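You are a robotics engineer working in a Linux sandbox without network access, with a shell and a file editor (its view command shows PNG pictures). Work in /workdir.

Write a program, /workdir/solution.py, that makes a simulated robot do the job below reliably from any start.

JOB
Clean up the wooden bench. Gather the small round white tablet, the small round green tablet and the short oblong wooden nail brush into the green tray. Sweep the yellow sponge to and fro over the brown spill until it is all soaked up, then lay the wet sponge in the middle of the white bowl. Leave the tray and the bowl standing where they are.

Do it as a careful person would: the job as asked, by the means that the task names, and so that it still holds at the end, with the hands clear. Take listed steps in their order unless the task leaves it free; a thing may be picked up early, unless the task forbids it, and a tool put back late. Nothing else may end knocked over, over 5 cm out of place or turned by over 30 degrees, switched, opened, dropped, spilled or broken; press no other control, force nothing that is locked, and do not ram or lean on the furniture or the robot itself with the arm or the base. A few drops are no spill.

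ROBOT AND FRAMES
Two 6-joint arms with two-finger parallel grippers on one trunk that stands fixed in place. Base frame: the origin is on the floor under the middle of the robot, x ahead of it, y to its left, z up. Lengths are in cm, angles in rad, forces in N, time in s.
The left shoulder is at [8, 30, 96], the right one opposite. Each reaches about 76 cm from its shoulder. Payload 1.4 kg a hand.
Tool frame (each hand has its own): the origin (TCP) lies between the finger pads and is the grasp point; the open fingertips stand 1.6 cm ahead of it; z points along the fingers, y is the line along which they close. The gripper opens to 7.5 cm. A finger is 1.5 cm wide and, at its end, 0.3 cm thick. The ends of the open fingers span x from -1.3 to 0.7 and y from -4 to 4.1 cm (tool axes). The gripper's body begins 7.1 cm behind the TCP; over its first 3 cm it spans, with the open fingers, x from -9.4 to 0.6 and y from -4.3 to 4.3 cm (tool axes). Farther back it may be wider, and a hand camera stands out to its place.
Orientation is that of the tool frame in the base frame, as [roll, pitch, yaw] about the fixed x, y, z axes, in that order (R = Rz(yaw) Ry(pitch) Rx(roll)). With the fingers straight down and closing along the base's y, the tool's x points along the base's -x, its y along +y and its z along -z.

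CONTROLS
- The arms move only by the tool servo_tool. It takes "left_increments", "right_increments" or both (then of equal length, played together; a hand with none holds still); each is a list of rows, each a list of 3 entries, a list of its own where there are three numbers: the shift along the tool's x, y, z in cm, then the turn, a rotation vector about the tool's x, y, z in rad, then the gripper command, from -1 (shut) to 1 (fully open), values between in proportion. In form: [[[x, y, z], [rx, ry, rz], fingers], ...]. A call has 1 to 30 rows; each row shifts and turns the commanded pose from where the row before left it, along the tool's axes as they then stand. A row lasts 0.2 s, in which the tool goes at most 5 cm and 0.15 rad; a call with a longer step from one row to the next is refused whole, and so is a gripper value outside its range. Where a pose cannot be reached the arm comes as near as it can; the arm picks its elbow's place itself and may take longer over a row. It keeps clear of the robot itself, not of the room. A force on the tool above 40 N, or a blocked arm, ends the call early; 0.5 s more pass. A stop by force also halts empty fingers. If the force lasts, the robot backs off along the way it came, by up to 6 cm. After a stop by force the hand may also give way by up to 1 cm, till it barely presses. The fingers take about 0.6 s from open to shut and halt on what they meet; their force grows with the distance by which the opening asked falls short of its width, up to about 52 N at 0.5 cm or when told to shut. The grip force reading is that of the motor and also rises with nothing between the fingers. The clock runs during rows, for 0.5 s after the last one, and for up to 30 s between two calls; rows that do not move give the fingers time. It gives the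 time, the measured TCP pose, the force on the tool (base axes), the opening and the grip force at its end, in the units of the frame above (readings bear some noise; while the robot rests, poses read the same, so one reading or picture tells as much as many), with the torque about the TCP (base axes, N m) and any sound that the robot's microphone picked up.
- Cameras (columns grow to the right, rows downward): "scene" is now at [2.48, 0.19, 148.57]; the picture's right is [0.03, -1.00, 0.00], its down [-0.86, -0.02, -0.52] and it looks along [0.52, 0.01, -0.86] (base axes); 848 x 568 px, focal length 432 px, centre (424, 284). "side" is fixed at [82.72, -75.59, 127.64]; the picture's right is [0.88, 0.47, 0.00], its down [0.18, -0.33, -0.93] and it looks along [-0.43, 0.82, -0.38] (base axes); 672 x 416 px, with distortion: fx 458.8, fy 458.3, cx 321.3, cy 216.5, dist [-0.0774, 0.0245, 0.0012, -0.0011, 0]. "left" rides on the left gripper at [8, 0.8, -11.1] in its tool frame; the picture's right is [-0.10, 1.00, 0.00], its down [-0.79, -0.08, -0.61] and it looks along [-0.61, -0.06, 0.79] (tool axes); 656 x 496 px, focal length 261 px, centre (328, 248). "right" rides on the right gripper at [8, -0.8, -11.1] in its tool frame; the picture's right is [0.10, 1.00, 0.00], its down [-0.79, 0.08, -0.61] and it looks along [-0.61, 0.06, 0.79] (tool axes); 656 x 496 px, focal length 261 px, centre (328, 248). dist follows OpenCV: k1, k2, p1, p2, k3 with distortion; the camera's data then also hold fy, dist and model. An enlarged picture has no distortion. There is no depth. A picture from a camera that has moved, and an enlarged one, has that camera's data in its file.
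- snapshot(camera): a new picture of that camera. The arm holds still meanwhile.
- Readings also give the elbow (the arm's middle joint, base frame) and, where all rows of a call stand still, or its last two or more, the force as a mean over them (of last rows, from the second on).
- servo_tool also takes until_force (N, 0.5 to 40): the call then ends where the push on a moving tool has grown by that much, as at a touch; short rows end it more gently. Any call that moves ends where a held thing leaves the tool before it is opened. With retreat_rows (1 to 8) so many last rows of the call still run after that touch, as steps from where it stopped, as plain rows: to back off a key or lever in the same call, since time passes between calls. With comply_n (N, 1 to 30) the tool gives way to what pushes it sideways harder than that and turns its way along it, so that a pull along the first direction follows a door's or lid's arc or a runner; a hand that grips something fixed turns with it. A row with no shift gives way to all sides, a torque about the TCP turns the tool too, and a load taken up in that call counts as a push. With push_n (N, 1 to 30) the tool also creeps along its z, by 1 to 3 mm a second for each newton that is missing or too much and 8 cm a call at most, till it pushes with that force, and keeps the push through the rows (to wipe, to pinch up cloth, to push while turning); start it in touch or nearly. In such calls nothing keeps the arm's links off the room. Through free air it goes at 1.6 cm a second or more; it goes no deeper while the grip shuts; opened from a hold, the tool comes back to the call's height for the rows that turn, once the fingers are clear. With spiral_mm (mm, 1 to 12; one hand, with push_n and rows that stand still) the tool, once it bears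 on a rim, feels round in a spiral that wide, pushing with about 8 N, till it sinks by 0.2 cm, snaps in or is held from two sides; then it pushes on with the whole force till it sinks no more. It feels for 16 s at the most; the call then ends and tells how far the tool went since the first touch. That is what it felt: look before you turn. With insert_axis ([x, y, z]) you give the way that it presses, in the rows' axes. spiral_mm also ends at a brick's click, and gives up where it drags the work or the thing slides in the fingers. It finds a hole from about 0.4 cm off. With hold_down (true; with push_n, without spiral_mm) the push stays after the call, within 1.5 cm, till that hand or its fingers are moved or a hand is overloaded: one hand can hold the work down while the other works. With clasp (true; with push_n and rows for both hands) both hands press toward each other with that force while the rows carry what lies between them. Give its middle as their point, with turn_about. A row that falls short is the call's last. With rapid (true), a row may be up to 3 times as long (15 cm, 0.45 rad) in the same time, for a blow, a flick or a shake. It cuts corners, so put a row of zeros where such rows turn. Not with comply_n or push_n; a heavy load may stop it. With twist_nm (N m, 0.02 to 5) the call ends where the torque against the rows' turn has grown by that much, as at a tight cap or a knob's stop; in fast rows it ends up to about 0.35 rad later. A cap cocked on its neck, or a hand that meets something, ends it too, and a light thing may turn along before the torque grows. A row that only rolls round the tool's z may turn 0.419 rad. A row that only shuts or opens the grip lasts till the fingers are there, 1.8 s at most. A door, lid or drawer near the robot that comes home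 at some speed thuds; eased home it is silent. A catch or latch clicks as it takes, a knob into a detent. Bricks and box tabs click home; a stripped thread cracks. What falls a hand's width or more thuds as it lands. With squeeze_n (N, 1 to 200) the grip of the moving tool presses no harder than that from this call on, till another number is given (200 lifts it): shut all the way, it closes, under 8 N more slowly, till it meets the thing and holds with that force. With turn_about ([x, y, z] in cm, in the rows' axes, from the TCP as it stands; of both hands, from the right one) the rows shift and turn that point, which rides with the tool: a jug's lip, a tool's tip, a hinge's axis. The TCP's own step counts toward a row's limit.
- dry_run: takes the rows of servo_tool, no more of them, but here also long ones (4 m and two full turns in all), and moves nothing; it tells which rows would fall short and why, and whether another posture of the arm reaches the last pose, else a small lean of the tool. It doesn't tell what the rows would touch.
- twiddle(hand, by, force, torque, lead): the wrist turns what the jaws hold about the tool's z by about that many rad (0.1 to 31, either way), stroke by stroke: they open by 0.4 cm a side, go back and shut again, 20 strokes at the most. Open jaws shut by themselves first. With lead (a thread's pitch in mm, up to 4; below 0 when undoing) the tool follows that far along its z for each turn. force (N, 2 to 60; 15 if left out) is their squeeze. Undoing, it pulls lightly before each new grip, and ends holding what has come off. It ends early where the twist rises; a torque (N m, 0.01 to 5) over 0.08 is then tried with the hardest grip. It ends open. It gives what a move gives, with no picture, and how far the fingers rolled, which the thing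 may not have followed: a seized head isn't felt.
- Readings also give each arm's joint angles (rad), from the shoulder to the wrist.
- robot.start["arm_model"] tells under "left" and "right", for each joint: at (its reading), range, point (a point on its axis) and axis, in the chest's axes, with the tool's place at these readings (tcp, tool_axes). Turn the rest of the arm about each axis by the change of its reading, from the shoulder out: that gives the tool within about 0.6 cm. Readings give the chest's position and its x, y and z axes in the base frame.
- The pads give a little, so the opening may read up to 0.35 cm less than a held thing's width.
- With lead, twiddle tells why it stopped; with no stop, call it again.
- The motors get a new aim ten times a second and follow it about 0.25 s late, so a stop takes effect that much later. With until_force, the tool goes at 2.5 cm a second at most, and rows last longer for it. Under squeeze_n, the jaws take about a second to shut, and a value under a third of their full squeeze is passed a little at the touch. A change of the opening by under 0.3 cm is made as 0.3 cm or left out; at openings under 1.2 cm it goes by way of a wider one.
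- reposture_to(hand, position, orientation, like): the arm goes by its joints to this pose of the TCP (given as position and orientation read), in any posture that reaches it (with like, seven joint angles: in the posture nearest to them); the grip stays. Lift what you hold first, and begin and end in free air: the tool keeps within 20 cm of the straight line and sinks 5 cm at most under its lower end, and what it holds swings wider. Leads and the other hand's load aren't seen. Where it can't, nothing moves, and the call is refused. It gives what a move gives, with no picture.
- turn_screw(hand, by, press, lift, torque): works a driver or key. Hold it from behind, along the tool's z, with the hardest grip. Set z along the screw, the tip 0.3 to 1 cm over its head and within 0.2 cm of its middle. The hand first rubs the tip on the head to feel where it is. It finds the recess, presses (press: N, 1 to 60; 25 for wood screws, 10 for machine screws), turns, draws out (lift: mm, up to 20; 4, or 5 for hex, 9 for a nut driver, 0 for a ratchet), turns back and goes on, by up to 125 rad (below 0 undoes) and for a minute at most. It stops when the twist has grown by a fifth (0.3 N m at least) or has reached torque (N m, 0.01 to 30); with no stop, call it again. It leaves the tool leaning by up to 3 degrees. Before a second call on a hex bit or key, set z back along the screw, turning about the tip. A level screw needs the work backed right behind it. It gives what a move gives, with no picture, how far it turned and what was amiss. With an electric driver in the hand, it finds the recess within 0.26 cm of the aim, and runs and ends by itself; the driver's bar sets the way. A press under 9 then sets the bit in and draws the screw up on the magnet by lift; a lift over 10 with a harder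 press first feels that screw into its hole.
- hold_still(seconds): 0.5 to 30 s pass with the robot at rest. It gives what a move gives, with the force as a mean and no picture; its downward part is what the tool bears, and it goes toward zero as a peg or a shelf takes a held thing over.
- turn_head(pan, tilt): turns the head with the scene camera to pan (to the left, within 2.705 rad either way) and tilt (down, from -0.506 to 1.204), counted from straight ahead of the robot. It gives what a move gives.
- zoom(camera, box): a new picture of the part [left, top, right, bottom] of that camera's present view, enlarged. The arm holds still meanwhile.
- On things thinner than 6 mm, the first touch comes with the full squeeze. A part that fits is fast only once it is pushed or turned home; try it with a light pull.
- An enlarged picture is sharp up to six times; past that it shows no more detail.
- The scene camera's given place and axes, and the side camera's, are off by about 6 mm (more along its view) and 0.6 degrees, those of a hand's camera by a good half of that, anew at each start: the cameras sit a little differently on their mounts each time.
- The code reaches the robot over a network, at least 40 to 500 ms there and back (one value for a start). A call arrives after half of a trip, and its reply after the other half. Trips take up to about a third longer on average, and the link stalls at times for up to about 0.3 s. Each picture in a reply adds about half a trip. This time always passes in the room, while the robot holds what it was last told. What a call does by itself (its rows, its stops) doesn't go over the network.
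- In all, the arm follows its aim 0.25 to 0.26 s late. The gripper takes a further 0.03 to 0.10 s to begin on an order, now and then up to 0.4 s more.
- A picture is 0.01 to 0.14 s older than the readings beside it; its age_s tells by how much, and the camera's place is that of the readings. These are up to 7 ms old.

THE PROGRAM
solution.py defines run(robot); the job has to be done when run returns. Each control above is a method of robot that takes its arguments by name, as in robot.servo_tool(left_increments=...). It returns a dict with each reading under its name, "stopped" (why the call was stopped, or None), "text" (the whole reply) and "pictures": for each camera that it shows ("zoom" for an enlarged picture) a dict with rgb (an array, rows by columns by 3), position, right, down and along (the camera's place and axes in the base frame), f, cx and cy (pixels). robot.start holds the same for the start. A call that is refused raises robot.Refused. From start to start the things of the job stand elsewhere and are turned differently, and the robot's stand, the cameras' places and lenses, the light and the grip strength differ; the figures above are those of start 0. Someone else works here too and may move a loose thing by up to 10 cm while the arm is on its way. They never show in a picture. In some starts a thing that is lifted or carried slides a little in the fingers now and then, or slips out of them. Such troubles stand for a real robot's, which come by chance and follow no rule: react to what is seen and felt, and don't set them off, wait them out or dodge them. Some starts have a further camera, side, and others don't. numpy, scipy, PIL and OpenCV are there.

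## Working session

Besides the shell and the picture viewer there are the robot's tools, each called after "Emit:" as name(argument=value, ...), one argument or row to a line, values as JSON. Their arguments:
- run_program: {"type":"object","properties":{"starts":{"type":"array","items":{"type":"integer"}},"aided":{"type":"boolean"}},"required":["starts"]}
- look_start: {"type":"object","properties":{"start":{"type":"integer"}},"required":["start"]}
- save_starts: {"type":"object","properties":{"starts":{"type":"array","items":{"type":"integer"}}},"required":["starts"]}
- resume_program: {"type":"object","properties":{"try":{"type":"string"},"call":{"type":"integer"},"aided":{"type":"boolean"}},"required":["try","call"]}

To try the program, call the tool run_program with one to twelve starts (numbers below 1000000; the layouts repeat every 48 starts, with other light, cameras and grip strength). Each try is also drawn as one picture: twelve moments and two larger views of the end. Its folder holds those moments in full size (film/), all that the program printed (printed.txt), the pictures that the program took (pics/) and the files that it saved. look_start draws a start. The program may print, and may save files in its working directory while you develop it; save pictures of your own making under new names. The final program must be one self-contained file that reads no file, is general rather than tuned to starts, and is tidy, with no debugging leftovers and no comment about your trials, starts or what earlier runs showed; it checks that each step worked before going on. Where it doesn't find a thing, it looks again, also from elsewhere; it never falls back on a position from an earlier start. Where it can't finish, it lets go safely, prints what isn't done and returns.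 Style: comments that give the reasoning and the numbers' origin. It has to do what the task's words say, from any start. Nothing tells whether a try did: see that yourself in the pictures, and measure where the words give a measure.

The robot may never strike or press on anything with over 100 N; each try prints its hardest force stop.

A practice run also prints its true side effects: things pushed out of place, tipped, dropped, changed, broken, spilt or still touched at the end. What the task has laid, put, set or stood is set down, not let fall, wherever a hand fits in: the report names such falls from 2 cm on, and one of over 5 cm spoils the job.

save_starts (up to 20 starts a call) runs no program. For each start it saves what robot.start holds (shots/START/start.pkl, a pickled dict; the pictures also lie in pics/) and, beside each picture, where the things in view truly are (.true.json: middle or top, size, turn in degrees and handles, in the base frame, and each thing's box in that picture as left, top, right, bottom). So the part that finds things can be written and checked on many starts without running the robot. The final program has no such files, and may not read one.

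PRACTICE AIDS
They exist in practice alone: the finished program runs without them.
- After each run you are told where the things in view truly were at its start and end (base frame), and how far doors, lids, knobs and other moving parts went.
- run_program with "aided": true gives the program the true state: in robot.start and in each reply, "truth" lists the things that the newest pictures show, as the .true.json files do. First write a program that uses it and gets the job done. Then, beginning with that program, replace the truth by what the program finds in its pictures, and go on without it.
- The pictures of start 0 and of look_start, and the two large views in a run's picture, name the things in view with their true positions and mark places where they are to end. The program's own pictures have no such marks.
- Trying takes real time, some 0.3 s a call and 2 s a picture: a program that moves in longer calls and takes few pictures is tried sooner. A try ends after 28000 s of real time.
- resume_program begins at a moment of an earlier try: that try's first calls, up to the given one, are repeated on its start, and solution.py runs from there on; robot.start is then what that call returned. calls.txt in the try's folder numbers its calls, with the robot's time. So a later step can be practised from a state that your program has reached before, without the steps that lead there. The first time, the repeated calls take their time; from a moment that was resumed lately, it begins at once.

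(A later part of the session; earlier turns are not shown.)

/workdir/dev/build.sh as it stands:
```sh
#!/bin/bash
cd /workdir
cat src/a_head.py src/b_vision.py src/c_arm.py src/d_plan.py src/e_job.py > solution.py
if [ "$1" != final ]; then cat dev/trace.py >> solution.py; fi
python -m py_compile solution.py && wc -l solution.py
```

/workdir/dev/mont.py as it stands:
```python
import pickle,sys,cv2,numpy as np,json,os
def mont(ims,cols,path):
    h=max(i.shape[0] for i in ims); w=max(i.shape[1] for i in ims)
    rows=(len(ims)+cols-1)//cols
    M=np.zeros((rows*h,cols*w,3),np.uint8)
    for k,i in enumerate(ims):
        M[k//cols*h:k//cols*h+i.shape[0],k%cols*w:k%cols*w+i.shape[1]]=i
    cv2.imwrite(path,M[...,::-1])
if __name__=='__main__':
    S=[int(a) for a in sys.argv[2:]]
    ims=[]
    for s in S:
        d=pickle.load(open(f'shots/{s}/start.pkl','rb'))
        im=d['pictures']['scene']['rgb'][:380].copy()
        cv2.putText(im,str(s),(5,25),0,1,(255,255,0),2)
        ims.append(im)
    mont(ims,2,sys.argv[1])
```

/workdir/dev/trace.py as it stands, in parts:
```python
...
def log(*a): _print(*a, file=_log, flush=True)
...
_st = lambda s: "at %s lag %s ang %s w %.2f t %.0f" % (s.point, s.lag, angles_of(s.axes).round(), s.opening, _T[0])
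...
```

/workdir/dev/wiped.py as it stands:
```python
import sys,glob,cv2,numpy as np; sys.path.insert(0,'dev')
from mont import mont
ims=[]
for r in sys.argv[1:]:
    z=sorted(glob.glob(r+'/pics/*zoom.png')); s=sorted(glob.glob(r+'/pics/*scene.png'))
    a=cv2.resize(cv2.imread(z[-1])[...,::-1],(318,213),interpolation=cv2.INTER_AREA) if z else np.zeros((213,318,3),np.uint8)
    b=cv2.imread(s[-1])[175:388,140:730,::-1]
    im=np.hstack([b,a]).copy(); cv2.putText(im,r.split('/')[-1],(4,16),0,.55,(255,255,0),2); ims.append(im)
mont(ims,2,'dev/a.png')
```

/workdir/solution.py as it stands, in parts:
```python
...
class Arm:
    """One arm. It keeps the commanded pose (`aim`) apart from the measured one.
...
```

Emit:
run_program(
  starts=[20,21,22,23,24,25,26,27,28,29,30,31],
  aided=false,
)

```text
start 20: the program ran to its end; ended at 234 s after 134 calls; force stops 0; side effects: none; picture: runs/022_start20/film.png
truly, at the start (base frame, cm): descaling tablet middle [44.6, 3.1, 86.6], turned 50.0 degrees; peg tray top [51.4, 30.7, 86.4], turned -102.0 degrees; toilet tablet middle [64.0, 12.2, 86.6], turned 164.0 degrees; nail brush middle [52.3, 5.2, 87.7], turned 115.0 degrees; cleaning sponge middle [57.0, -20.0, 87.7]; manicure bowl top [61.6, -36.0, 86.4], turned 139.0 degrees; peg tray middle [51.4, 30.7, 89.0], turned -102.0 degrees; manicure bowl middle [61.6, -36.0, 88.3], turned 139.0 degrees; right bench top drawer middle [58.8, -18.0, 73.6], slid to 0.0 (shut 0.0, open 34.3); right bench second drawer middle [58.7, -18.0, 59.3], slid to 0.0 (shut 0.0, open 34.3); curd soap bar middle [79.5, -32.0, 87.3], turned -86.0 degrees; face cloth middle [78.3, -9.2, 86.3], its own corners [[67.6, 0.5, 86.5], [68.4, -19.2, 86.3], [88.3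, -18.5, 86.3], [87.5, 1.2, 86.4]], 100% lying open; bench cupboard right door middle [41.9, 27.1, 45.8], turned to 0.0 degrees (shut 0.0, open 100.0); wax spatula middle [75.0, 23.5, 86.1], turned -94.0 degrees
truly, at the end (base frame, cm): descaling tablet middle [50.3, 25.7, 87.0], turned 85.0 degrees; peg tray top [51.5, 30.7, 86.4], turned -102.0 degrees; toilet tablet middle [52.8, 37.1, 87.0], turned 176.0 degrees; nail brush middle [50.8, 31.5, 88.1], turned -180.0 degrees; cleaning sponge middle [61.6, -35.9, 88.8]; manicure bowl top [61.6, -36.0, 86.4], turned 139.0 degrees; peg tray middle [51.5, 30.7, 89.0], turned -102.0 degrees
truly, parts that move: right bench top drawer slides from 0 (shut) to 343 (open) mm: 0 at the start, 0 to 0 on the way, 0 at the end; right bench second drawer slides from 0 (shut) to 343 (open) mm: 0 at the start, 0 to 0 on the way, 0 at the end; bench cupboard right door turns from 0 (shut) to 100 (open) degrees: 0 at the start, 0 to 0 on the way, 0 at the end; wax warmer dial turns from 0 (shut) to 180 (open) degrees: 0 at the start, 0 to 0 on the way, 0 at the end; brush washer button button slides from 0 (shut) to 3 (open) mm: -0 at the start, -0 to -0 on the way, -0 at the end

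start 21: the program ran to its end; ended at 211 s after 120 calls; force stops 0; side effects: none; picture: runs/022_start21/film.png
truly, at the start (base frame, cm): descaling tablet middle [44.4, -15.2, 86.6], turned -174.0 degrees; peg tray top [51.5, 31.7, 86.4], turned -116.0 degrees; toilet tablet middle [56.8, 0.9, 86.6], turned 13.0 degrees; nail brush middle [50.3, 3.9, 87.7], turned -99.0 degrees; cleaning sponge middle [57.0, -20.0, 87.7]; manicure bowl middle [54.1, -36.2, 88.3], turned 112.0 degrees; peg tray middle [51.5, 31.7, 89.0], turned -116.0 degrees; right bench top drawer middle [58.8, -18.0, 73.6], slid to 0.0 (shut 0.0, open 34.3); right bench second drawer middle [58.7, -18.0, 59.3], slid to 0.0 (shut 0.0, open 34.3); curd soap bar middle [79.5, -32.0, 87.3], turned -86.0 degrees; face cloth middle [78.3, -9.2, 86.3], its own corners [[67.6, 0.5, 86.5], [68.4, -19.2, 86.3], [88.3, -18.5, 86.3], [87.5, 1.2, 86.4]], 100% lying open; bench cupboard right door middle [41.9, 27.1, 45.8], turned to 0.0 degrees (shut 0.0, open 100.0); wax spatula middle [75.0, 23.5, 86.1], turned -94.0 degrees
truly, at the end (base frame, cm): descaling tablet middle [49.3, 26.0, 87.0], turned -125.0 degrees; peg tray top [51.5, 31.7, 86.4], turned -116.0 degrees; toilet tablet middle [54.2, 36.7, 87.0], turned 92.0 degrees; nail brush middle [50.3, 32.0, 88.1], turned 150.0 degrees; cleaning sponge middle [54.1, -36.1, 88.8]; manicure bowl top [54.1, -36.2, 86.4], turned 112.0 degrees; manicure bowl middle [54.1, -36.2, 88.3], turned 112.0 degrees; peg tray middle [51.5, 31.7, 89.0], turned -116.0 degrees
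truly, parts that move: right bench top drawer slides from 0 (shut) to 343 (open) mm: 0 at the start, 0 to 0 on the way, 0 at the end; right bench second drawer slides from 0 (shut) to 343 (open) mm: 0 at the start, 0 to 0 on the way, 0 at the end; bench cupboard right door turns from 0 (shut) to 100 (open) degrees: 0 at the start, 0 to 0 on the way, 0 at the end; hair dryer slide switch slides from 0 (shut) to 24 (open) mm: 0 at the start, 0 to 0 on the way, 0 at the end

start 22: the program ran to its end; ended at 244 s after 150 calls; force stops 0; side effects: none; picture: runs/022_start22/film.png
truly, at the start (base frame, cm): descaling tablet middle [55.4, 0.0, 86.6], turned -108.0 degrees; peg tray top [50.8, 32.2, 86.4], turned 75.0 degrees; toilet tablet middle [63.4, 12.7, 86.6], turned 150.0 degrees; nail brush middle [45.6, 10.7, 87.7], turned 10.0 degrees; cleaning sponge middle [57.0, -20.0, 87.7]; manicure bowl top [50.2, -33.9, 86.4], turned -176.0 degrees; peg tray middle [50.8, 32.2, 89.0], turned 75.0 degrees; manicure bowl middle [50.2, -33.9, 88.3], turned -176.0 degrees; right bench top drawer middle [58.8, -18.0, 73.6], slid to 0.0 (shut 0.0, open 34.3); right bench second drawer middle [58.7, -18.0, 59.3], slid to 0.0 (shut 0.0, open 34.3); bench cupboard right door middle [41.9, 27.1, 45.8], turned to 0.0 degrees (shut 0.0, open 100.0); wax spatula middle [75.0, 23.5, 86.1], turned -94.0 degrees
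truly, at the end (base frame, cm): descaling tablet middle [49.6, 26.8, 87.0], turned -103.0 degrees; peg tray top [51.0, 32.2, 86.4], turned 74.0 degrees; toilet tablet middle [52.6, 38.0, 87.0], turned 158.0 degrees; nail brush middle [51.0, 32.3, 88.1], turned 2.0 degrees; cleaning sponge middle [50.0, -34.0, 88.8]; peg tray middle [51.0, 32.2, 89.0], turned 74.0 degrees; manicure bowl middle [50.2, -33.9, 88.3], turned -176.0 degrees
truly, parts that move: right bench top drawer slides from 0 (shut) to 343 (open) mm: 0 at the start, 0 to 0 on the way, 0 at the end; right bench second drawer slides from 0 (shut) to 343 (open) mm: 0 at the start, 0 to 0 on the way, 0 at the end; bench cupboard right door turns from 0 (shut) to 100 (open) degrees: 0 at the start, 0 to 0 on the way, 0 at the end; wax warmer dial turns from 0 (shut) to 180 (open) degrees: 0 at the start, 0 to 0 on the way, 0 at the end; brush washer button button slides from 0 (shut) to 3 (open) mm: -0 at the start, -0 to -0 on the way, -0 at the end
Starting over, as the white tablet is not where it was.

start 23: the program ran to its end; ended at 242 s after 121 calls; force stops 0; side effects: none; picture: runs/022_start23/film.png
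truly, at the start (base frame, cm): descaling tablet middle [48.7, 11.8, 86.6], turned -157.0 degrees; peg tray top [51.5, 30.9, 86.4], turned 19.0 degrees; toilet tablet middle [53.8, 10.9, 86.6], turned -170.0 degrees; nail brush middle [42.7, -2.7, 87.7], turned -82.0 degrees; cleaning sponge middle [57.0, -20.0, 87.7]; manicure bowl top [58.0, -36.0, 86.4], turned -104.0 degrees; peg tray middle [51.5, 30.9, 89.0], turned 19.0 degrees; manicure bowl middle [58.0, -36.0, 88.3], turned -104.0 degrees; wax spatula middle [75.0, 23.5, 86.1], turned -94.0 degrees; right bench top drawer middle [58.8, -18.0, 73.6], slid to 0.0 (shut 0.0, open 34.3); rinsing beaker middle [76.0, 38.0, 91.0], turned -90.0 degrees; blush brush middle [78.9, 15.6, 87.4], turned -85.0 degrees; measuring jug middle [74.6, 52.3, 92.0], turned -80.0 degrees; wax pot middle [84.2, 34.4, 89.8], turned -110.0 degrees; powder brush middle [79.0, 7.4, 87.4], turned -85.0 degrees; right bench second drawer middle [58.7, -18.0, 59.3], slid to 0.0 (shut 0.0, open 34.3)
truly, at the end (base frame, cm): descaling tablet middle [45.8, 29.0, 87.0], turned -133.0 degrees; peg tray top [51.5, 30.9, 86.4], turned 19.0 degrees; toilet tablet middle [57.3, 32.4, 87.0], turned -143.0 degrees; nail brush middle [51.5, 30.3, 88.1], turned -59.0 degrees; cleaning sponge middle [58.0, -36.2, 88.7]; manicure bowl top [58.0, -36.0, 86.4], turned -104.0 degrees; peg tray middle [51.5, 30.9, 89.0], turned 19.0 degrees; manicure bowl middle [58.0, -36.0, 88.3], turned -104.0 degrees
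truly, parts that move: right bench top drawer slides from 0 (shut) to 343 (open) mm: 0 at the start, 0 to 0 on the way, 0 at the end; right bench second drawer slides from 0 (shut) to 343 (open) mm: 0 at the start, 0 to 0 on the way, 0 at the end; bench cupboard right door turns from 0 (shut) to 100 (open) degrees: 0 at the start, 0 to 0 on the way, 0 at the end; wax warmer dial turns from 0 (shut) to 180 (open) degrees: 0 at the start, 0 to 0 on the way, 0 at the end

start 24: the program ran to its end; ended at 210 s after 136 calls; force stops 0; side effects: none; picture: runs/022_start24/film.png
truly, at the start (base frame, cm): descaling tablet middle [41.6, -2.2, 86.6], turned 49.0 degrees; peg tray top [47.7, 28.2, 86.4], turned 87.0 degrees; toilet tablet middle [58.5, 0.9, 86.6], turned -50.0 degrees; nail brush middle [49.1, 6.7, 87.7], turned 100.0 degrees; cleaning sponge middle [57.0, -20.0, 87.7]; manicure bowl top [56.8, -35.0, 86.4], turned -106.0 degrees; peg tray middle [47.7, 28.2, 89.0], turned 87.0 degrees; manicure bowl middle [56.8, -35.0, 88.3], turned -106.0 degrees; right bench top drawer middle [58.8, -18.0, 73.6], slid to 0.0 (shut 0.0, open 34.3); wax spatula middle [75.0, 23.5, 86.1], turned -94.0 degrees; rinsing beaker middle [76.0, 38.0, 91.0], turned -90.0 degrees; right bench second drawer middle [58.7, -18.0, 59.3], slid to 0.0 (shut 0.0, open 34.3); curd soap bar middle [79.5, -32.0, 87.3], turned -86.0 degrees; blush brush middle [78.9, 15.6, 87.4], turned -85.0 degrees; measuring jug middle [74.6, 52.3, 92.0], turned -80.0 degrees; wax pot middle [84.2, 34.4, 89.8], turned -110.0 degrees
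truly, at the end (base frame, cm): descaling tablet middle [47.9, 23.2, 87.0], turned 74.0 degrees; peg tray top [47.8, 28.2, 86.4], turned 86.0 degrees; toilet tablet middle [48.8, 34.4, 87.0], turned -60.0 degrees; nail brush middle [47.0, 28.6, 88.1], turned 179.0 degrees; cleaning sponge middle [56.8, -34.9, 88.8]; manicure bowl top [56.8, -35.0, 86.4], turned -106.0 degrees; peg tray middle [47.8, 28.2, 89.0], turned 86.0 degrees; manicure bowl middle [56.8, -35.0, 88.3], turned -106.0 degrees
truly, parts that move: right bench top drawer slides from 0 (shut) to 343 (open) mm: 0 at the start, 0 to 0 on the way, 0 at the end; right bench second drawer slides from 0 (shut) to 343 (open) mm: 0 at the start, 0 to 0 on the way, 0 at the end; bench cupboard right door turns from 0 (shut) to 100 (open) degrees: 0 at the start, 0 to 0 on the way, 0 at the end; hair dryer slide switch slides from 0 (shut) to 24 (open) mm: 0 at the start, 0 to 0 on the way, 0 at the end

start 25: the program ran to its end; ended at 202 s after 118 calls; force stops 0; side effects: none; picture: runs/022_start25/film.png
truly, at the start (base frame, cm): descaling tablet middle [41.6, -1.2, 86.6], turned 83.0 degrees; peg tray top [53.7, 37.7, 86.4], turned -86.0 degrees; toilet tablet middle [60.5, -0.2, 86.6], turned -157.0 degrees; nail brush middle [47.5, 10.5, 87.7], turned 4.0 degrees; cleaning sponge middle [57.0, -20.0, 87.7]; manicure bowl top [47.3, -35.5, 86.4], turned -77.0 degrees; manicure bowl middle [47.3, -35.5, 88.3], turned -77.0 degrees; peg tray middle [53.7, 37.7, 89.0], turned -86.0 degrees; right bench top drawer middle [58.8, -18.0, 73.6], slid to 0.0 (shut 0.0, open 34.3); right bench second drawer middle [58.7, -18.0, 59.3], slid to 0.0 (shut 0.0, open 34.3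); bench cupboard right door middle [41.9, 27.1, 45.8], turned to 0.0 degrees (shut 0.0, open 100.0)
truly, at the end (base frame, cm): descaling tablet middle [52.6, 30.7, 87.0], turned 122.0 degrees; peg tray top [54.0, 37.8, 86.4], turned -86.0 degrees; toilet tablet middle [53.8, 44.1, 87.0], turned -122.0 degrees; nail brush middle [52.3, 36.5, 88.1], turned -29.0 degrees; cleaning sponge middle [47.4, -35.9, 89.0]; manicure bowl top [47.3, -35.5, 86.4], turned -77.0 degrees; manicure bowl middle [47.3, -35.5, 88.3], turned -77.0 degrees; peg tray middle [54.0, 37.8, 89.0], turned -86.0 degrees
truly, parts that move: right bench top drawer slides from 0 (shut) to 343 (open) mm: 0 at the start, 0 to 0 on the way, 0 at the end; right bench second drawer slides from 0 (shut) to 343 (open) mm: 0 at the start, 0 to 0 on the way, 0 at the end; bench cupboard right door turns from 0 (shut) to 100 (open) degrees: 0 at the start, 0 to 0 on the way, 0 at the end; hair dryer slide switch slides from 0 (shut) to 24 (open) mm: 0 at the start, 0 to 0 on the way, 0 at the end

start 26: the program ran to its end; ended at 225 s after 127 calls; force stops 0; side effects: none; picture: runs/022_start26/film.png
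truly, at the start (base frame, cm): descaling tablet middle [44.8, -14.6, 86.6], turned -17.0 degrees; peg tray top [50.3, 27.5, 86.4], turned 176.0 degrees; toilet tablet middle [59.2, -2.2, 86.6], turned 150.0 degrees; nail brush middle [45.2, 6.1, 87.7], turned 10.0 degrees; cleaning sponge middle [57.0, -20.0, 87.7]; peg tray middle [50.3, 27.5, 89.0], turned 176.0 degrees; manicure bowl middle [53.3, -36.4, 88.3], turned 171.0 degrees; right bench top drawer middle [58.8, -18.0, 73.6], slid to 0.0 (shut 0.0, open 34.3); wax spatula middle [75.0, 23.5, 86.1], turned -94.0 degrees; rinsing beaker middle [76.0, 38.0, 91.0], turned -90.0 degrees; right bench second drawer middle [58.7, -18.0, 59.3], slid to 0.0 (shut 0.0, open 34.3); curd soap bar middle [79.5, -32.0, 87.3], turned -86.0 degrees; blush brush middle [78.9, 15.6, 87.4], turned -85.0 degrees; measuring jug middle [74.6, 52.3, 92.0], turned -80.0 degrees; wax pot middle [84.2, 34.4, 89.8], turned -110.0 degrees; face cloth middle [78.3, -9.2, 86.3], its own corners [[67.6, 0.5, 86.5], [68.4, -19.2, 86.3], [88.3, -18.5, 86.3], [87.5, 1.2, 86.4]], 100% lying open
truly, at the end (base frame, cm): descaling tablet middle [45.3, 27.9, 87.0], turned 36.0 degrees; peg tray top [50.4, 27.5, 86.4], turned 176.0 degrees; toilet tablet middle [56.3, 26.8, 87.0], turned 155.0 degrees; nail brush middle [50.6, 28.3, 88.1], turned -76.0 degrees; cleaning sponge middle [53.2, -36.5, 88.7]; peg tray middle [50.4, 27.5, 89.0], turned 176.0 degrees; manicure bowl middle [53.3, -36.4, 88.3], turned 171.0 degrees
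truly, parts that move: right bench top drawer slides from 0 (shut) to 343 (open) mm: 0 at the start, 0 to 0 on the way, 0 at the end; right bench second drawer slides from 0 (shut) to 343 (open) mm: 0 at the start, 0 to 0 on the way, 0 at the end; bench cupboard right door turns from 0 (shut) to 100 (open) degrees: 0 at the start, 0 to 0 on the way, 0 at the end; wax warmer dial turns from 0 (shut) to 180 (open) degrees: 0 at the start, 0 to 0 on the way, 0 at the end; hair dryer slide switch slides from 0 (shut) to 24 (open) mm: 0 at the start, 0 to 0 on the way, 0 at the end

start 27: the program ran to its end; ended at 325 s after 183 calls; force stops 0; side effects: none; picture: runs/022_start27/film.png
truly, at the start (base frame, cm): descaling tablet middle [42.5, -7.0, 86.6], turned 8.0 degrees; peg tray top [45.4, 30.0, 86.4], turned 65.0 degrees; toilet tablet middle [55.6, -5.1, 86.6], turned 82.0 degrees; nail brush middle [48.5, 3.7, 87.7], turned -40.0 degrees; cleaning sponge middle [52.0, -25.0, 87.7]; manicure bowl top [42.3, -40.7, 86.4], turned -153.0 degrees; peg tray middle [45.4, 30.0, 89.0], turned 65.0 degrees; manicure bowl middle [42.3, -40.7, 88.3], turned -153.0 degrees; right bench top drawer middle [53.8, -23.0, 73.6], slid to 0.0 (shut 0.0, open 34.3); rinsing beaker middle [71.0, 33.0, 91.0], turned -90.0 degrees; wax spatula middle [70.0, 18.5, 86.1], turned -94.0 degrees; measuring jug middle [69.6, 47.3, 92.0], turned -80.0 degrees; right bench second drawer middle [53.7, -23.0, 59.3], slid to 0.0 (shut 0.0, open 34.3); blush brush middle [73.9, 10.6, 87.4], turned -85.0 degrees; wax pot middle [79.2, 29.4, 89.8], turned -110.0 degrees; battery middle [75.0, 51.9, 88.5], turned -90.0 degrees
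truly, at the end (base frame, cm): descaling tablet middle [43.0, 24.6, 87.0], turned 19.0 degrees; peg tray top [45.7, 30.1, 86.4], turned 65.0 degrees; toilet tablet middle [48.0, 36.0, 87.0], turned 127.0 degrees; nail brush middle [45.2, 30.3, 88.1], turned -14.0 degrees; cleaning sponge middle [42.3, -40.7, 88.8]; manicure bowl top [42.3, -40.7, 86.4], turned -153.0 degrees; manicure bowl middle [42.3, -40.7, 88.3], turned -153.0 degrees; peg tray middle [45.7, 30.1, 89.0], turned 65.0 degrees
truly, parts that move: right bench top drawer slides from 0 (shut) to 343 (open) mm: 0 at the start, 0 to 0 on the way, 0 at the end; right bench second drawer slides from 0 (shut) to 343 (open) mm: 0 at the start, 0 to 0 on the way, 0 at the end; bench cupboard right door turns from 0 (shut) to 100 (open) degrees: 0 at the start, 0 to 0 on the way, 0 at the end; brush washer button button slides from 0 (shut) to 3 (open) mm: -0 at the start, -0 to -0 on the way, -0 at the end; hair dryer slide switch slides from 0 (shut) to 24 (open) mm: 0 at the start, 0 to 0 on the way, 0 at the end
Starting over, as the nail brush has been moved.
Starting over, as the right arm stopped short (stopped in row 5 (right hand): the held thing left the tool; the commanded pose is now the measured one).
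Starting over, as the sponge is not in the fingers.

start 28: the program ran to its end; ended at 202 s after 119 calls; force stops 0; side effects: none; picture: runs/022_start28/film.png
truly, at the start (base frame, cm): descaling tablet middle [54.7, 4.4, 86.6], turned -9.0 degrees; toilet tablet middle [57.5, 19.5, 86.6], turned 55.0 degrees; nail brush middle [48.4, 11.6, 87.7], turned 80.0 degrees; cleaning sponge middle [57.0, -15.0, 87.7]; manicure bowl top [52.0, -30.3, 86.4], turned -100.0 degrees; manicure bowl middle [52.0, -30.3, 88.3], turned -100.0 degrees; peg tray middle [50.9, 40.7, 89.0], turned 116.0 degrees; right bench top drawer middle [58.8, -13.0, 73.6], slid to 0.0 (shut 0.0, open 34.3); right bench second drawer middle [58.7, -13.0, 59.3], slid to 0.0 (shut 0.0, open 34.3); curd soap bar middle [79.5, -27.0, 87.3], turned -86.0 degrees; bench cupboard right door middle [41.9, 32.1, 45.8], turned to 0.0 degrees (shut 0.0, open 100.0); wax spatula middle [75.0, 28.5, 86.1], turned -94.0 degrees
truly, at the end (base frame, cm): descaling tablet middle [48.3, 46.0, 87.0], turned 5.0 degrees; peg tray top [50.9, 40.7, 86.4], turned 116.0 degrees; toilet tablet middle [53.5, 34.9, 87.0], turned 65.0 degrees; nail brush middle [49.3, 39.6, 88.1], turned -148.0 degrees; cleaning sponge middle [52.1, -30.5, 88.8]; manicure bowl top [52.0, -30.3, 86.4], turned -100.0 degrees; peg tray middle [50.9, 40.7, 89.0], turned 116.0 degrees; manicure bowl middle [52.0, -30.3, 88.3], turned -100.0 degrees
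truly, parts that move: right bench top drawer slides from 0 (shut) to 343 (open) mm: 0 at the start, 0 to 0 on the way, 0 at the end; right bench second drawer slides from 0 (shut) to 343 (open) mm: 0 at the start, 0 to 0 on the way, 0 at the end; bench cupboard right door turns from 0 (shut) to 100 (open) degrees: 0 at the start, 0 to 0 on the way, 0 at the end; wax warmer dial turns from 0 (shut) to 180 (open) degrees: 0 at the start, 0 to 0 on the way, 0 at the end; hair dryer slide switch slides from 0 (shut) to 24 (open) mm: 0 at the start, 0 to 0 on the way, 0 at the end

start 29: the program ran to its end; ended at 237 s after 119 calls; force stops 0; side effects: none; picture: runs/022_start29/film.png
truly, at the start (base frame, cm): descaling tablet middle [38.2, -8.0, 86.6], turned 154.0 degrees; peg tray top [45.1, 33.4, 86.4], turned -64.0 degrees; toilet tablet middle [57.1, 5.5, 86.6], turned 149.0 degrees; nail brush middle [39.7, 6.5, 87.7], turned -65.0 degrees; cleaning sponge middle [52.0, -20.0, 87.7]; manicure bowl top [52.1, -34.1, 86.4], turned 177.0 degrees; peg tray middle [45.1, 33.4, 89.0], turned -64.0 degrees; manicure bowl middle [52.1, -34.1, 88.3], turned 177.0 degrees; right bench top drawer middle [53.8, -18.0, 73.6], slid to 0.0 (shut 0.0, open 34.3); wax spatula middle [70.0, 23.5, 86.1], turned -94.0 degrees; rinsing beaker middle [71.0, 38.0, 91.0], turned -90.0 degrees; right bench second drawer middle [53.7, -18.0, 59.3], slid to 0.0 (shut 0.0, open 34.3); curd soap bar middle [74.5, -32.0, 87.3], turned -86.0 degrees; blush brush middle [73.9, 15.6, 87.4], turned -85.0 degrees; measuring jug middle [69.6, 52.3, 92.0], turned -80.0 degrees; wax pot middle [79.2, 34.4, 89.8], turned -110.0 degrees
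truly, at the end (base frame, cm): descaling tablet middle [42.1, 38.9, 87.0], turned -133.0 degrees; peg tray top [45.1, 33.4, 86.4], turned -64.0 degrees; toilet tablet middle [48.7, 28.0, 87.0], turned 176.0 degrees; nail brush middle [44.8, 33.7, 88.1], turned -5.0 degrees; cleaning sponge middle [52.0, -34.1, 88.8]; manicure bowl top [52.1, -34.1, 86.4], turned 178.0 degrees; peg tray middle [45.1, 33.4, 89.0], turned -64.0 degrees; manicure bowl middle [52.1, -34.1, 88.3], turned 178.0 degrees
truly, parts that move: right bench top drawer slides from 0 (shut) to 343 (open) mm: 0 at the start, 0 to 0 on the way, 0 at the end; right bench second drawer slides from 0 (shut) to 343 (open) mm: 0 at the start, 0 to 0 on the way, 0 at the end; brush washer button button slides from 0 (shut) to 3 (open) mm: -0 at the start, -0 to -0 on the way, -0 at the end; wax warmer dial turns from 0 (shut) to 180 (open) degrees: 0 at the start, 0 to 0 on the way, 0 at the end

start 30: the program ran to its end; ended at 213 s after 128 calls; force stops 0; side effects: none; picture: runs/022_start30/film.png
truly, at the start (base frame, cm): descaling tablet middle [41.1, -11.7, 86.6], turned -80.0 degrees; peg tray top [51.0, 30.5, 86.4], turned 57.0 degrees; toilet tablet middle [61.2, -2.5, 86.6], turned 123.0 degrees; nail brush middle [44.4, 5.9, 87.7], turned 61.0 degrees; cleaning sponge middle [57.0, -20.0, 87.7]; manicure bowl top [48.0, -34.8, 86.4], turned -103.0 degrees; peg tray middle [51.0, 30.5, 89.0], turned 57.0 degrees; manicure bowl middle [48.0, -34.8, 88.3], turned -103.0 degrees; wax spatula middle [75.0, 23.5, 86.1], turned -94.0 degrees; rinsing beaker middle [76.0, 38.0, 91.0], turned -90.0 degrees; blush brush middle [78.9, 15.6, 87.4], turned -85.0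 degrees; measuring jug middle [74.6, 52.3, 92.0], turned -80.0 degrees; wax pot middle [84.2, 34.4, 89.8], turned -110.0 degrees; right bench top drawer middle [58.8, -18.0, 73.6], slid to 0.0 (shut 0.0, open 34.3); powder brush middle [79.0, 7.4, 87.4], turned -85.0 degrees; right bench second drawer middle [58.7, -18.0, 59.3], slid to 0.0 (shut 0.0, open 34.3)
truly, at the end (base frame, cm): descaling tablet middle [48.5, 25.6, 87.0], turned -32.0 degrees; peg tray top [51.1, 30.5, 86.4], turned 57.0 degrees; toilet tablet middle [55.3, 35.2, 87.0], turned 159.0 degrees; nail brush middle [49.5, 31.2, 88.1], turned 152.0 degrees; cleaning sponge middle [48.1, -35.3, 88.9]; manicure bowl top [48.0, -34.8, 86.4], turned -103.0 degrees; manicure bowl middle [48.0, -34.8, 88.3], turned -103.0 degrees; peg tray middle [51.1, 30.5, 89.0], turned 57.0 degrees
truly, parts that move: right bench top drawer slides from 0 (shut) to 343 (open) mm: 0 at the start, 0 to 0 on the way, 0 at the end; right bench second drawer slides from 0 (shut) to 343 (open) mm: 0 at the start, 0 to 0 on the way, 0 at the end; bench cupboard right door turns from 0 (shut) to 100 (open) degrees: 0 at the start, 0 to 0 on the way, 0 at the end; hair dryer slide switch slides from 0 (shut) to 24 (open) mm: 0 at the start, 0 to 0 on the way, 0 at the end

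start 31: the program ran to its end; ended at 283 s after 152 calls; force stops 0; side effects: none; picture: runs/022_start31/film.png
truly, at the start (base frame, cm): descaling tablet middle [38.4, -16.9, 86.6], turned -99.0 degrees; peg tray top [49.3, 28.7, 86.4], turned -88.0 degrees; toilet tablet middle [56.2, 7.0, 86.6], turned -139.0 degrees; nail brush middle [53.1, -1.4, 87.7], turned -6.0 degrees; cleaning sponge middle [52.0, -25.0, 87.7]; manicure bowl top [41.6, -40.9, 86.4], turned -63.0 degrees; manicure bowl middle [41.6, -40.9, 88.3], turned -63.0 degrees; peg tray middle [49.3, 28.7, 89.0], turned -88.0 degrees; right bench top drawer middle [53.8, -23.0, 73.6], slid to 0.0 (shut 0.0, open 34.3); right bench second drawer middle [53.7, -23.0, 59.3], slid to 0.0 (shut 0.0, open 34.3); rinsing beaker middle [71.0, 33.0, 91.0], turned -90.0 degrees; wax spatula middle [70.0, 18.5, 86.1], turned -94.0 degrees; measuring jug middle [69.6, 47.3, 92.0], turned -80.0 degrees; bench cupboard right door middle [36.9, 22.1, 45.8], turned to 0.0 degrees (shut 0.0, open 100.0); curd soap bar middle [74.5, -37.0, 87.3], turned -86.0 degrees
truly, at the end (base frame, cm): descaling tablet middle [49.3, 22.7, 87.0], turned -58.0 degrees; peg tray top [49.5, 28.7, 86.4], turned -89.0 degrees; toilet tablet middle [49.6, 34.9, 87.0], turned -113.0 degrees; nail brush middle [50.0, 28.9, 88.1], turned 2.0 degrees; cleaning sponge middle [41.5, -41.0, 88.8]; manicure bowl top [41.6, -40.9, 86.4], turned -63.0 degrees; manicure bowl middle [41.6, -40.9, 88.3], turned -63.0 degrees; peg tray middle [49.5, 28.7, 89.0], turned -89.0 degrees
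truly, parts that move: right bench top drawer slides from 0 (shut) to 343 (open) mm: 0 at the start, 0 to 0 on the way, 0 at the end; right bench second drawer slides from 0 (shut) to 343 (open) mm: 0 at the start, 0 to 0 on the way, 0 at the end; bench cupboard right door turns from 0 (shut) to 100 (open) degrees: 0 at the start, 0 to 0 on the way, 0 at the end; wax warmer dial turns from 0 (shut) to 180 (open) degrees: 0 at the start, 0 to 0 on the way, 0 at the end; brush washer button button slides from 0 (shut) to 3 (open) mm: -0 at the start, -0 to -0 on the way, -0 at the end; hair dryer slide switch slides from 0 (shut) to 24 (open) mm: 0 at the start, 0 to 0 on the way, 0 at the end
Starting over, as the left arm stopped short (stopped in row 6 (left hand): the held thing left the tool; the commanded pose is now the measured one).
Starting over, as the nail brush is not where it was.
```

```bash
cd /workdir && python dev/wiped.py runs/022_start*; cat runs/022_start27/calls.txt | awk '{print $1,$2,$4}' | sed -n 95,183p | tr '\n' ';'; ls runs/022_start27/pics | grep png | tr '\n' ' '
```

```text
95 167.3 servo_tool;96 167.4 snapshot;97 168.7 servo_tool;98 169.8 servo_tool;99 170.9 servo_tool;100 171.9 servo_tool;101 172.9 servo_tool;102 174.8 servo_tool;103 175.8 servo_tool;104 176.8 servo_tool;105 177.9 servo_tool;106 184.8 servo_tool;107 186.7 servo_tool;108 188.1 servo_tool;109 191.9 servo_tool;110 192.8 reposture_to;111 193.9 turn_head;112 194.0 snapshot;113 195.5 zoom;114 199.0 servo_tool;115 199.2 snapshot;116 200.7 servo_tool;117 201.8 servo_tool;118 203.0 servo_tool;119 204.1 servo_tool;120 205.1 servo_tool;121 205.2 snapshot;122 206.5 servo_tool;123 207.5 servo_tool;124 209.2 servo_tool;125 210.2 servo_tool;126 211.2 servo_tool;127 217.4 servo_tool;128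 219.2 servo_tool;129 220.6 servo_tool;130 224.3 servo_tool;131 225.4 turn_head;132 225.5 snapshot;133 227.0 zoom;134 230.6 servo_tool;135 230.7 snapshot;136 232.2 servo_tool;137 232.3 snapshot;138 233.6 servo_tool;139 234.7 servo_tool;140 235.7 servo_tool;141 237.3 servo_tool;142 238.3 servo_tool;143 239.4 servo_tool;144 244.2 servo_tool;145 246.0 servo_tool;146 247.9 servo_tool;147 249.5 servo_tool;148 251.1 servo_tool;149 252.2 servo_tool;150 258.8 servo_tool;151 265.5 servo_tool;152 272.1 servo_tool;153 274.9 servo_tool;154 276.1 servo_tool;155 277.6 servo_tool;156 279.8 servo_tool;157 279.9 zoom;158 283.0 servo_tool;159 284.6 servo_tool;160 286.2 servo_tool;161 287.5 servo_tool;162 294.1 servo_tool;163 299.1 servo_tool;164 300.4 servo_tool;165 301.8 servo_tool;166 304.6 servo_tool;167 304.8 zoom;168 305.9 servo_tool;169 306.0 snapshot;170 307.2 servo_tool;171 308.6 servo_tool;172 310.8 servo_tool;173 311.8 servo_tool;174 312.8 servo_tool;175 313.9 servo_tool;176 314.9 servo_tool;177 315.9 servo_tool;178 317.9 servo_tool;179 319.6 servo_tool;180 322.2 servo_tool;181 323.3 turn_head;182 323.5 snapshot;183 324.9 zoom;000_left.png 000_right.png 000_scene.png 000_side.png 007_scene.png 010_left.png 014_scene.png 017_left.png 020_left.png 027_left.png 033_left.png 045_scene.png 048_left.png 051_left.png 058_left.png 064_left.png 076_scene.png 079_left.png 082_left.png 095_left.png 107_scene.png 108_zoom.png 110_right.png 117_right.png 135_scene.png 136_zoom.png 138_right.png 145_right.png 157_scene.png 158_zoom.png 160_right.png 162_right.png 186_zoom.png 197_zoom.png 199_right.png 213_scene.png 214_zoom.png 
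```

View /workdir/dev/a.png

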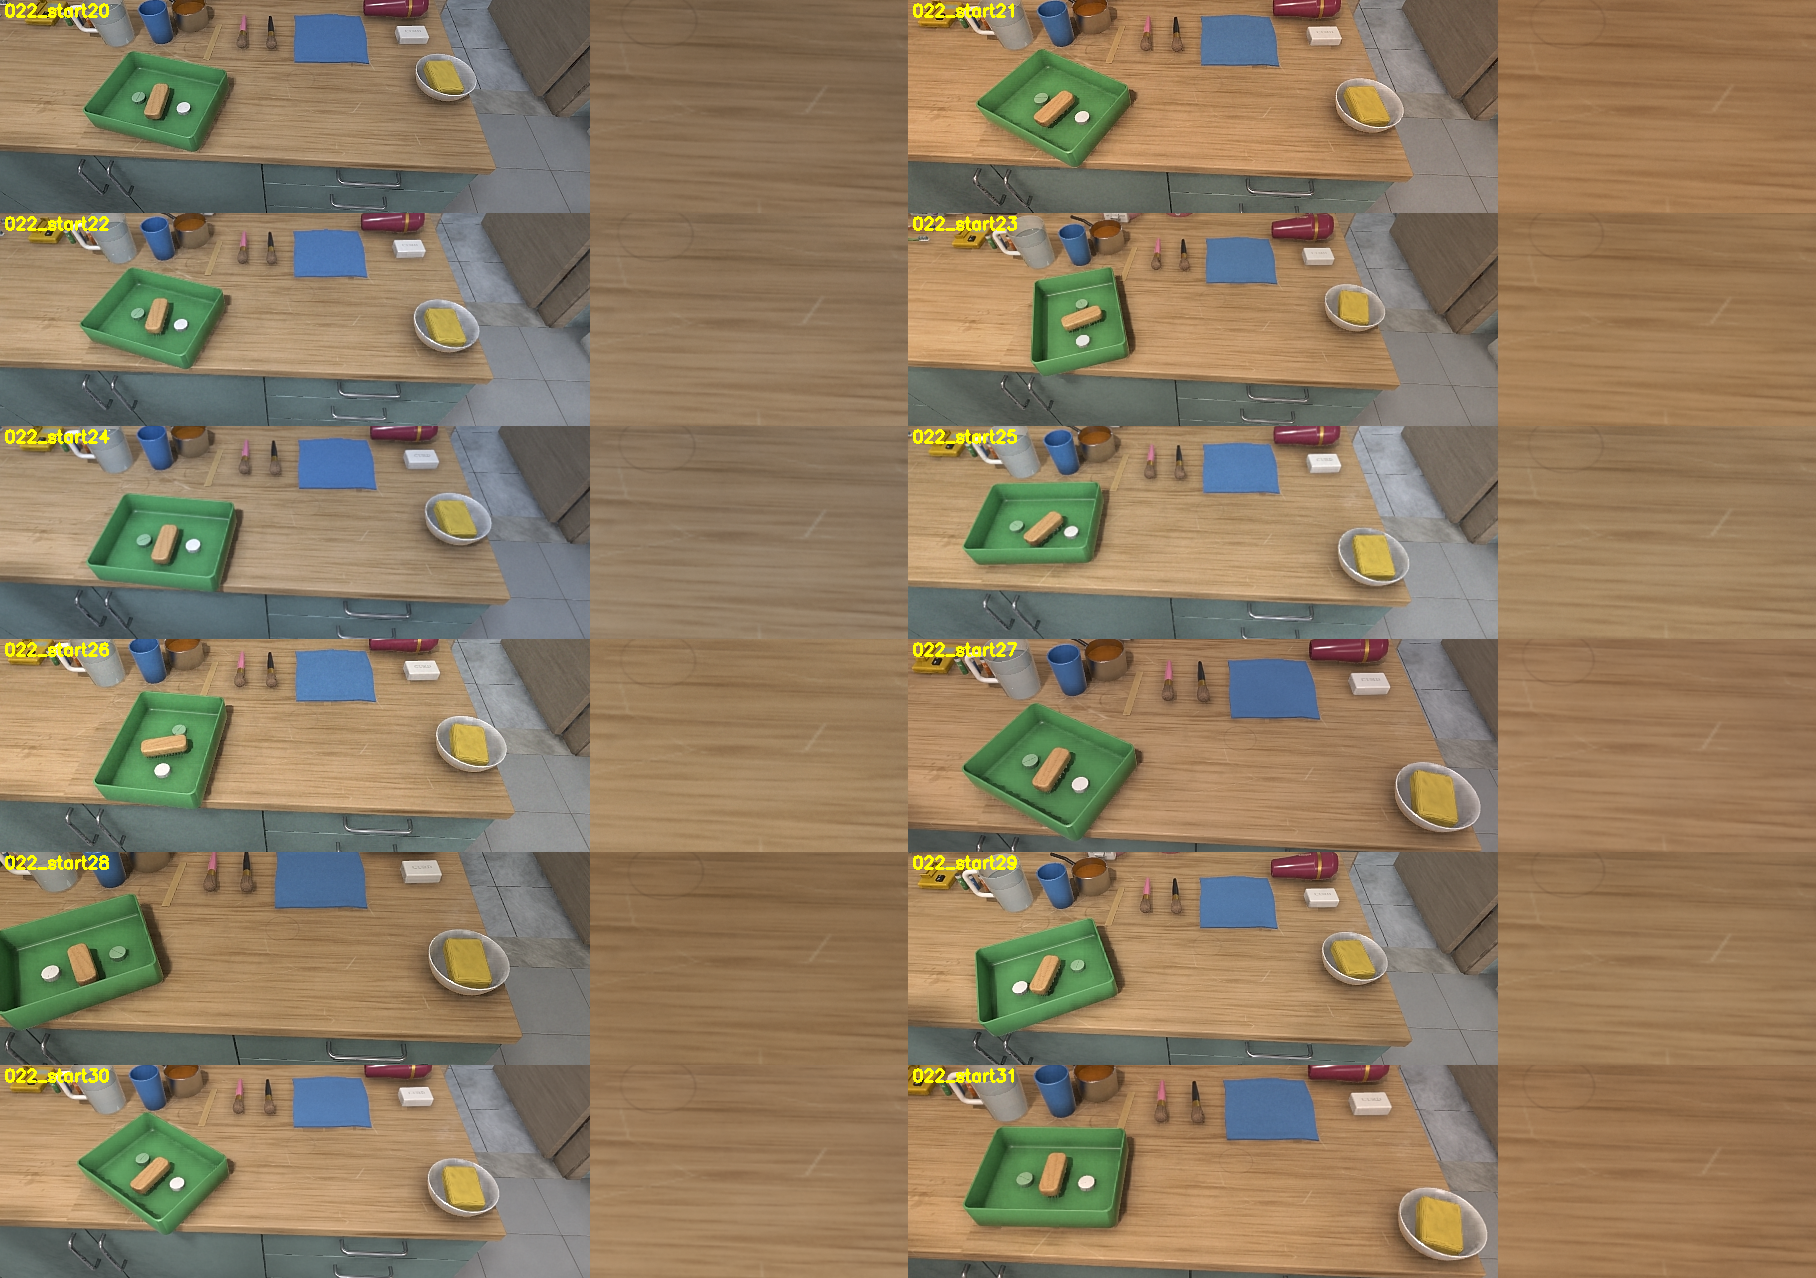

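View /workdir/runs/022_start27/film.png

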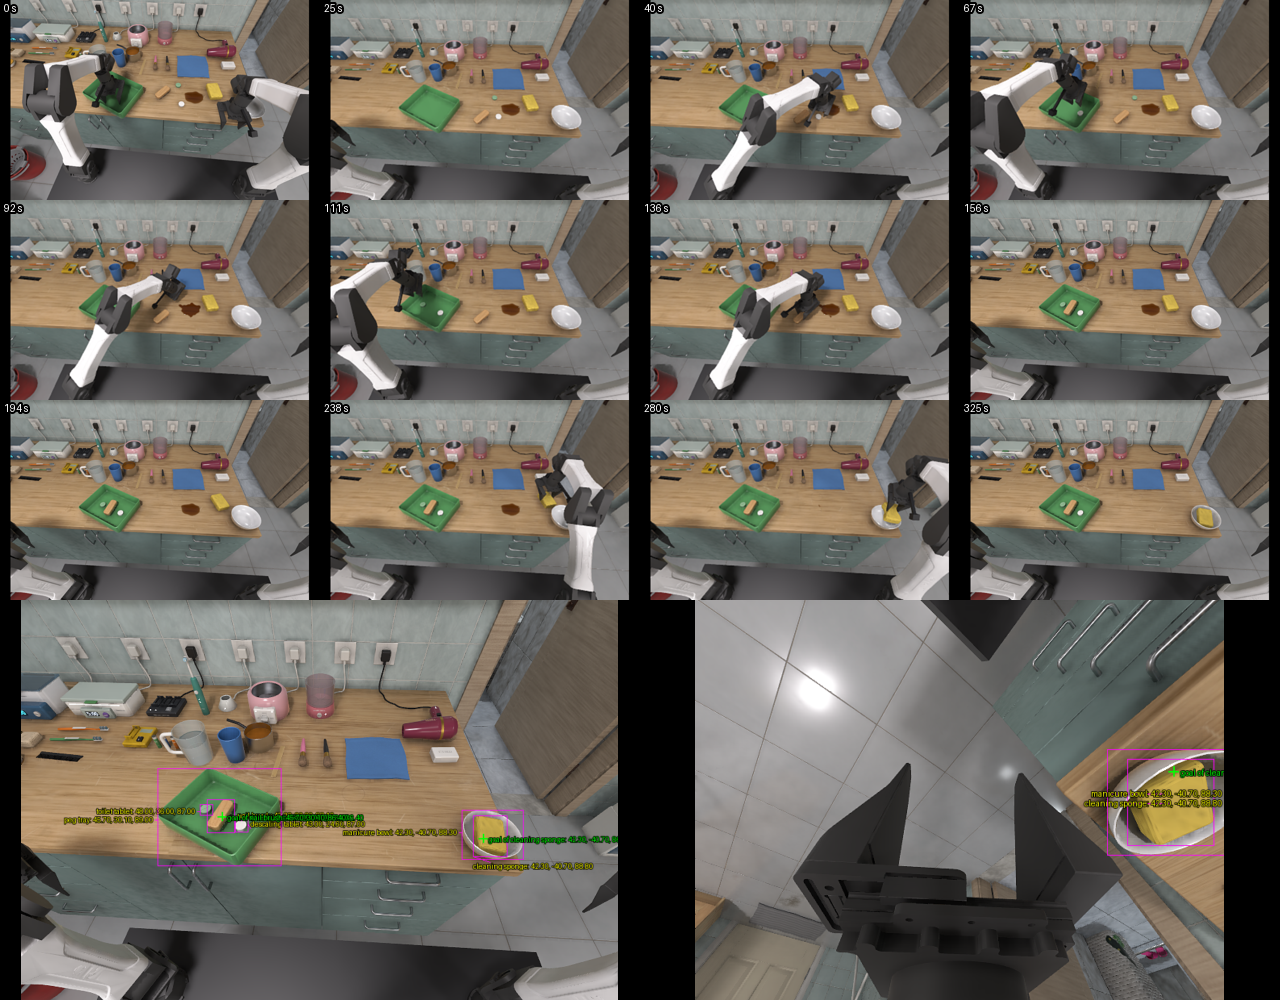

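```bash
cd /workdir && python - <<'EOF'
import cv2,numpy as np
d='runs/022_start27/pics/'
names="108_zoom 110_right 117_right 136_zoom 138_right 145_right 158_zoom 160_right 162_right 186_zoom 197_zoom 199_right".split()
t=[]
for n in names:
    im=cv2.resize(cv2.imread(d+n+'.png'),(440,330),interpolation=cv2.INTER_AREA); cv2.putText(im,n,(5,20),0,0.7,(0,255,255),2); t.append(im)
cv2.imwrite('dev/a.png',np.vstack([np.hstack(t[i:i+3]) for i in range(0,12,3)]))
EOF
ls runs/022_start27; sed -n 88,135p runs/022_start27/calls.txt | cut -c1-200 | head -5; cat runs/022_start27/printed.txt
```

```text
calls.txt
film
film.png
pics
printed.txt
solution.py
88 157.2 s zoom
89 161.0 s servo_tool
90 161.1 s snapshot
91 162.6 s servo_tool
92 163.6 s servo_tool
Starting over, as the nail brush has been moved.
Starting over, as the right arm stopped short (stopped in row 5 (right hand): the held thing left the tool; the commanded pose is now the measured one).
Starting over, as the sponge is not in the fingers.
```

View /workdir/dev/a.png

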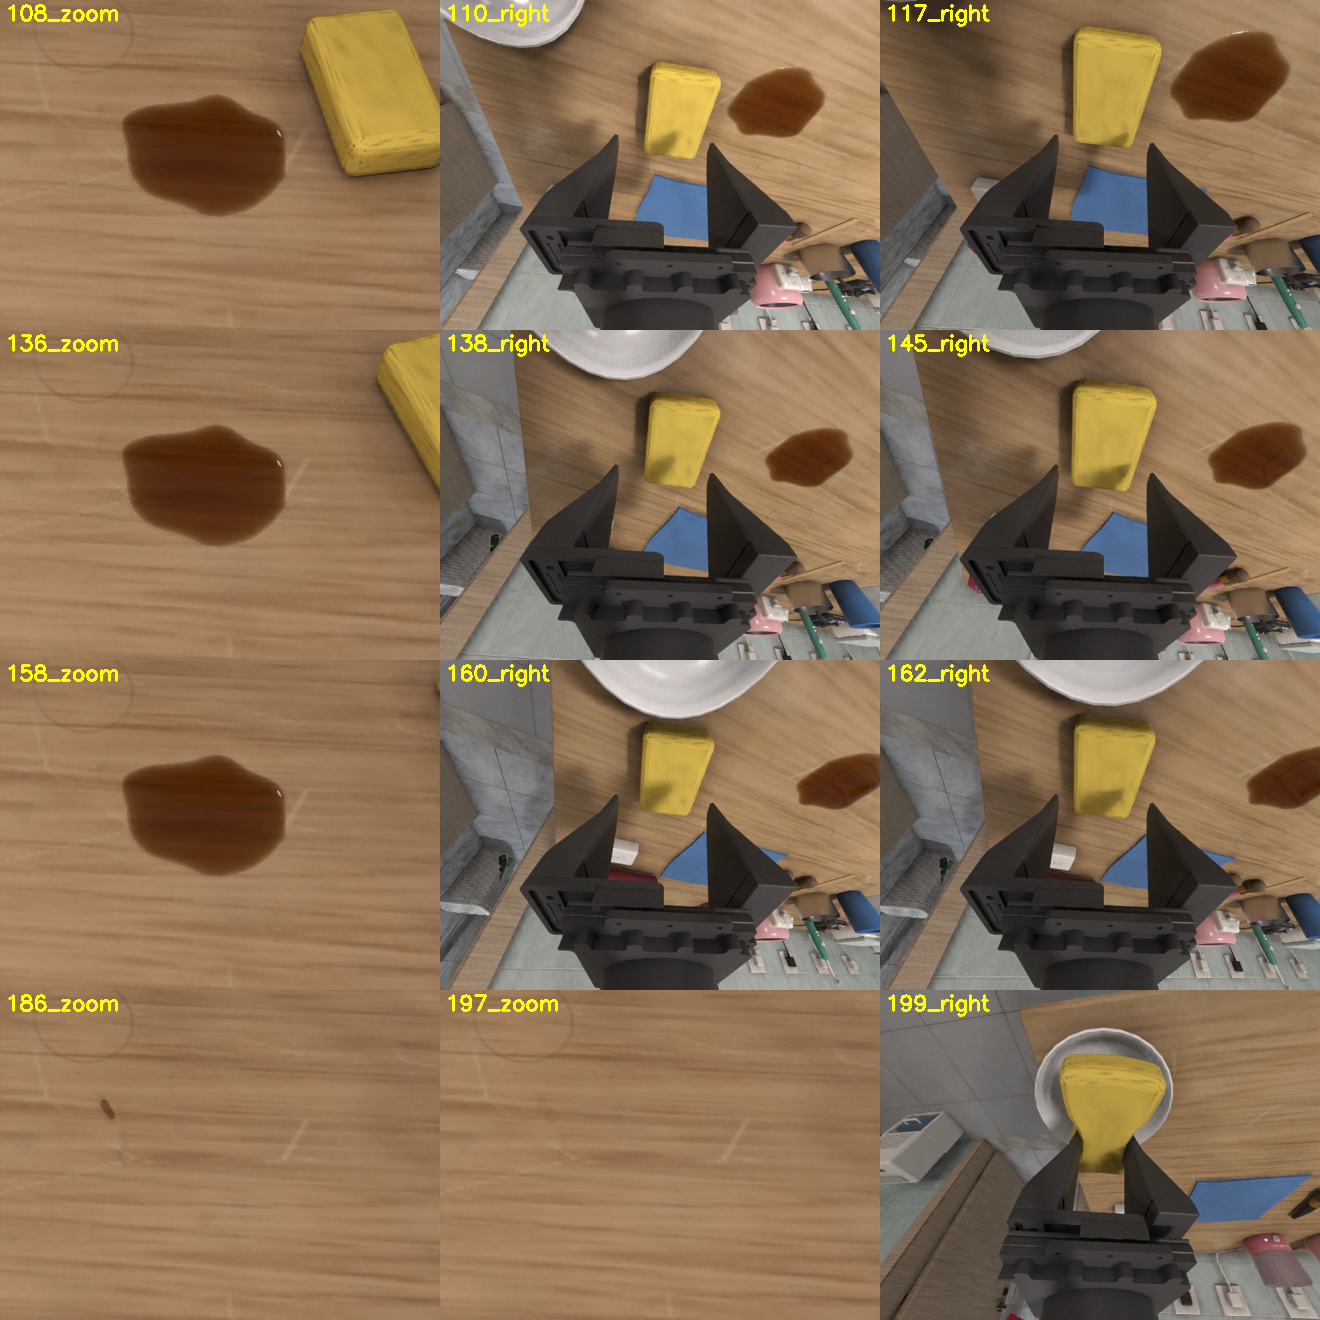

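```bash
cd /workdir && cp solution.py dev/final_v1.py && dev/build.sh && cat >> solution.py <<'EOF'
_play = Arm._play
def _tp(self, points, axes, **k):
    try: _play(self, points, axes, **k)
    finally:
        if self.side == "right" and self.grip < 0: log("      play", len(points), _st(self))
Arm._play = _tp
EOF
```

```text
1344 solution.py
```

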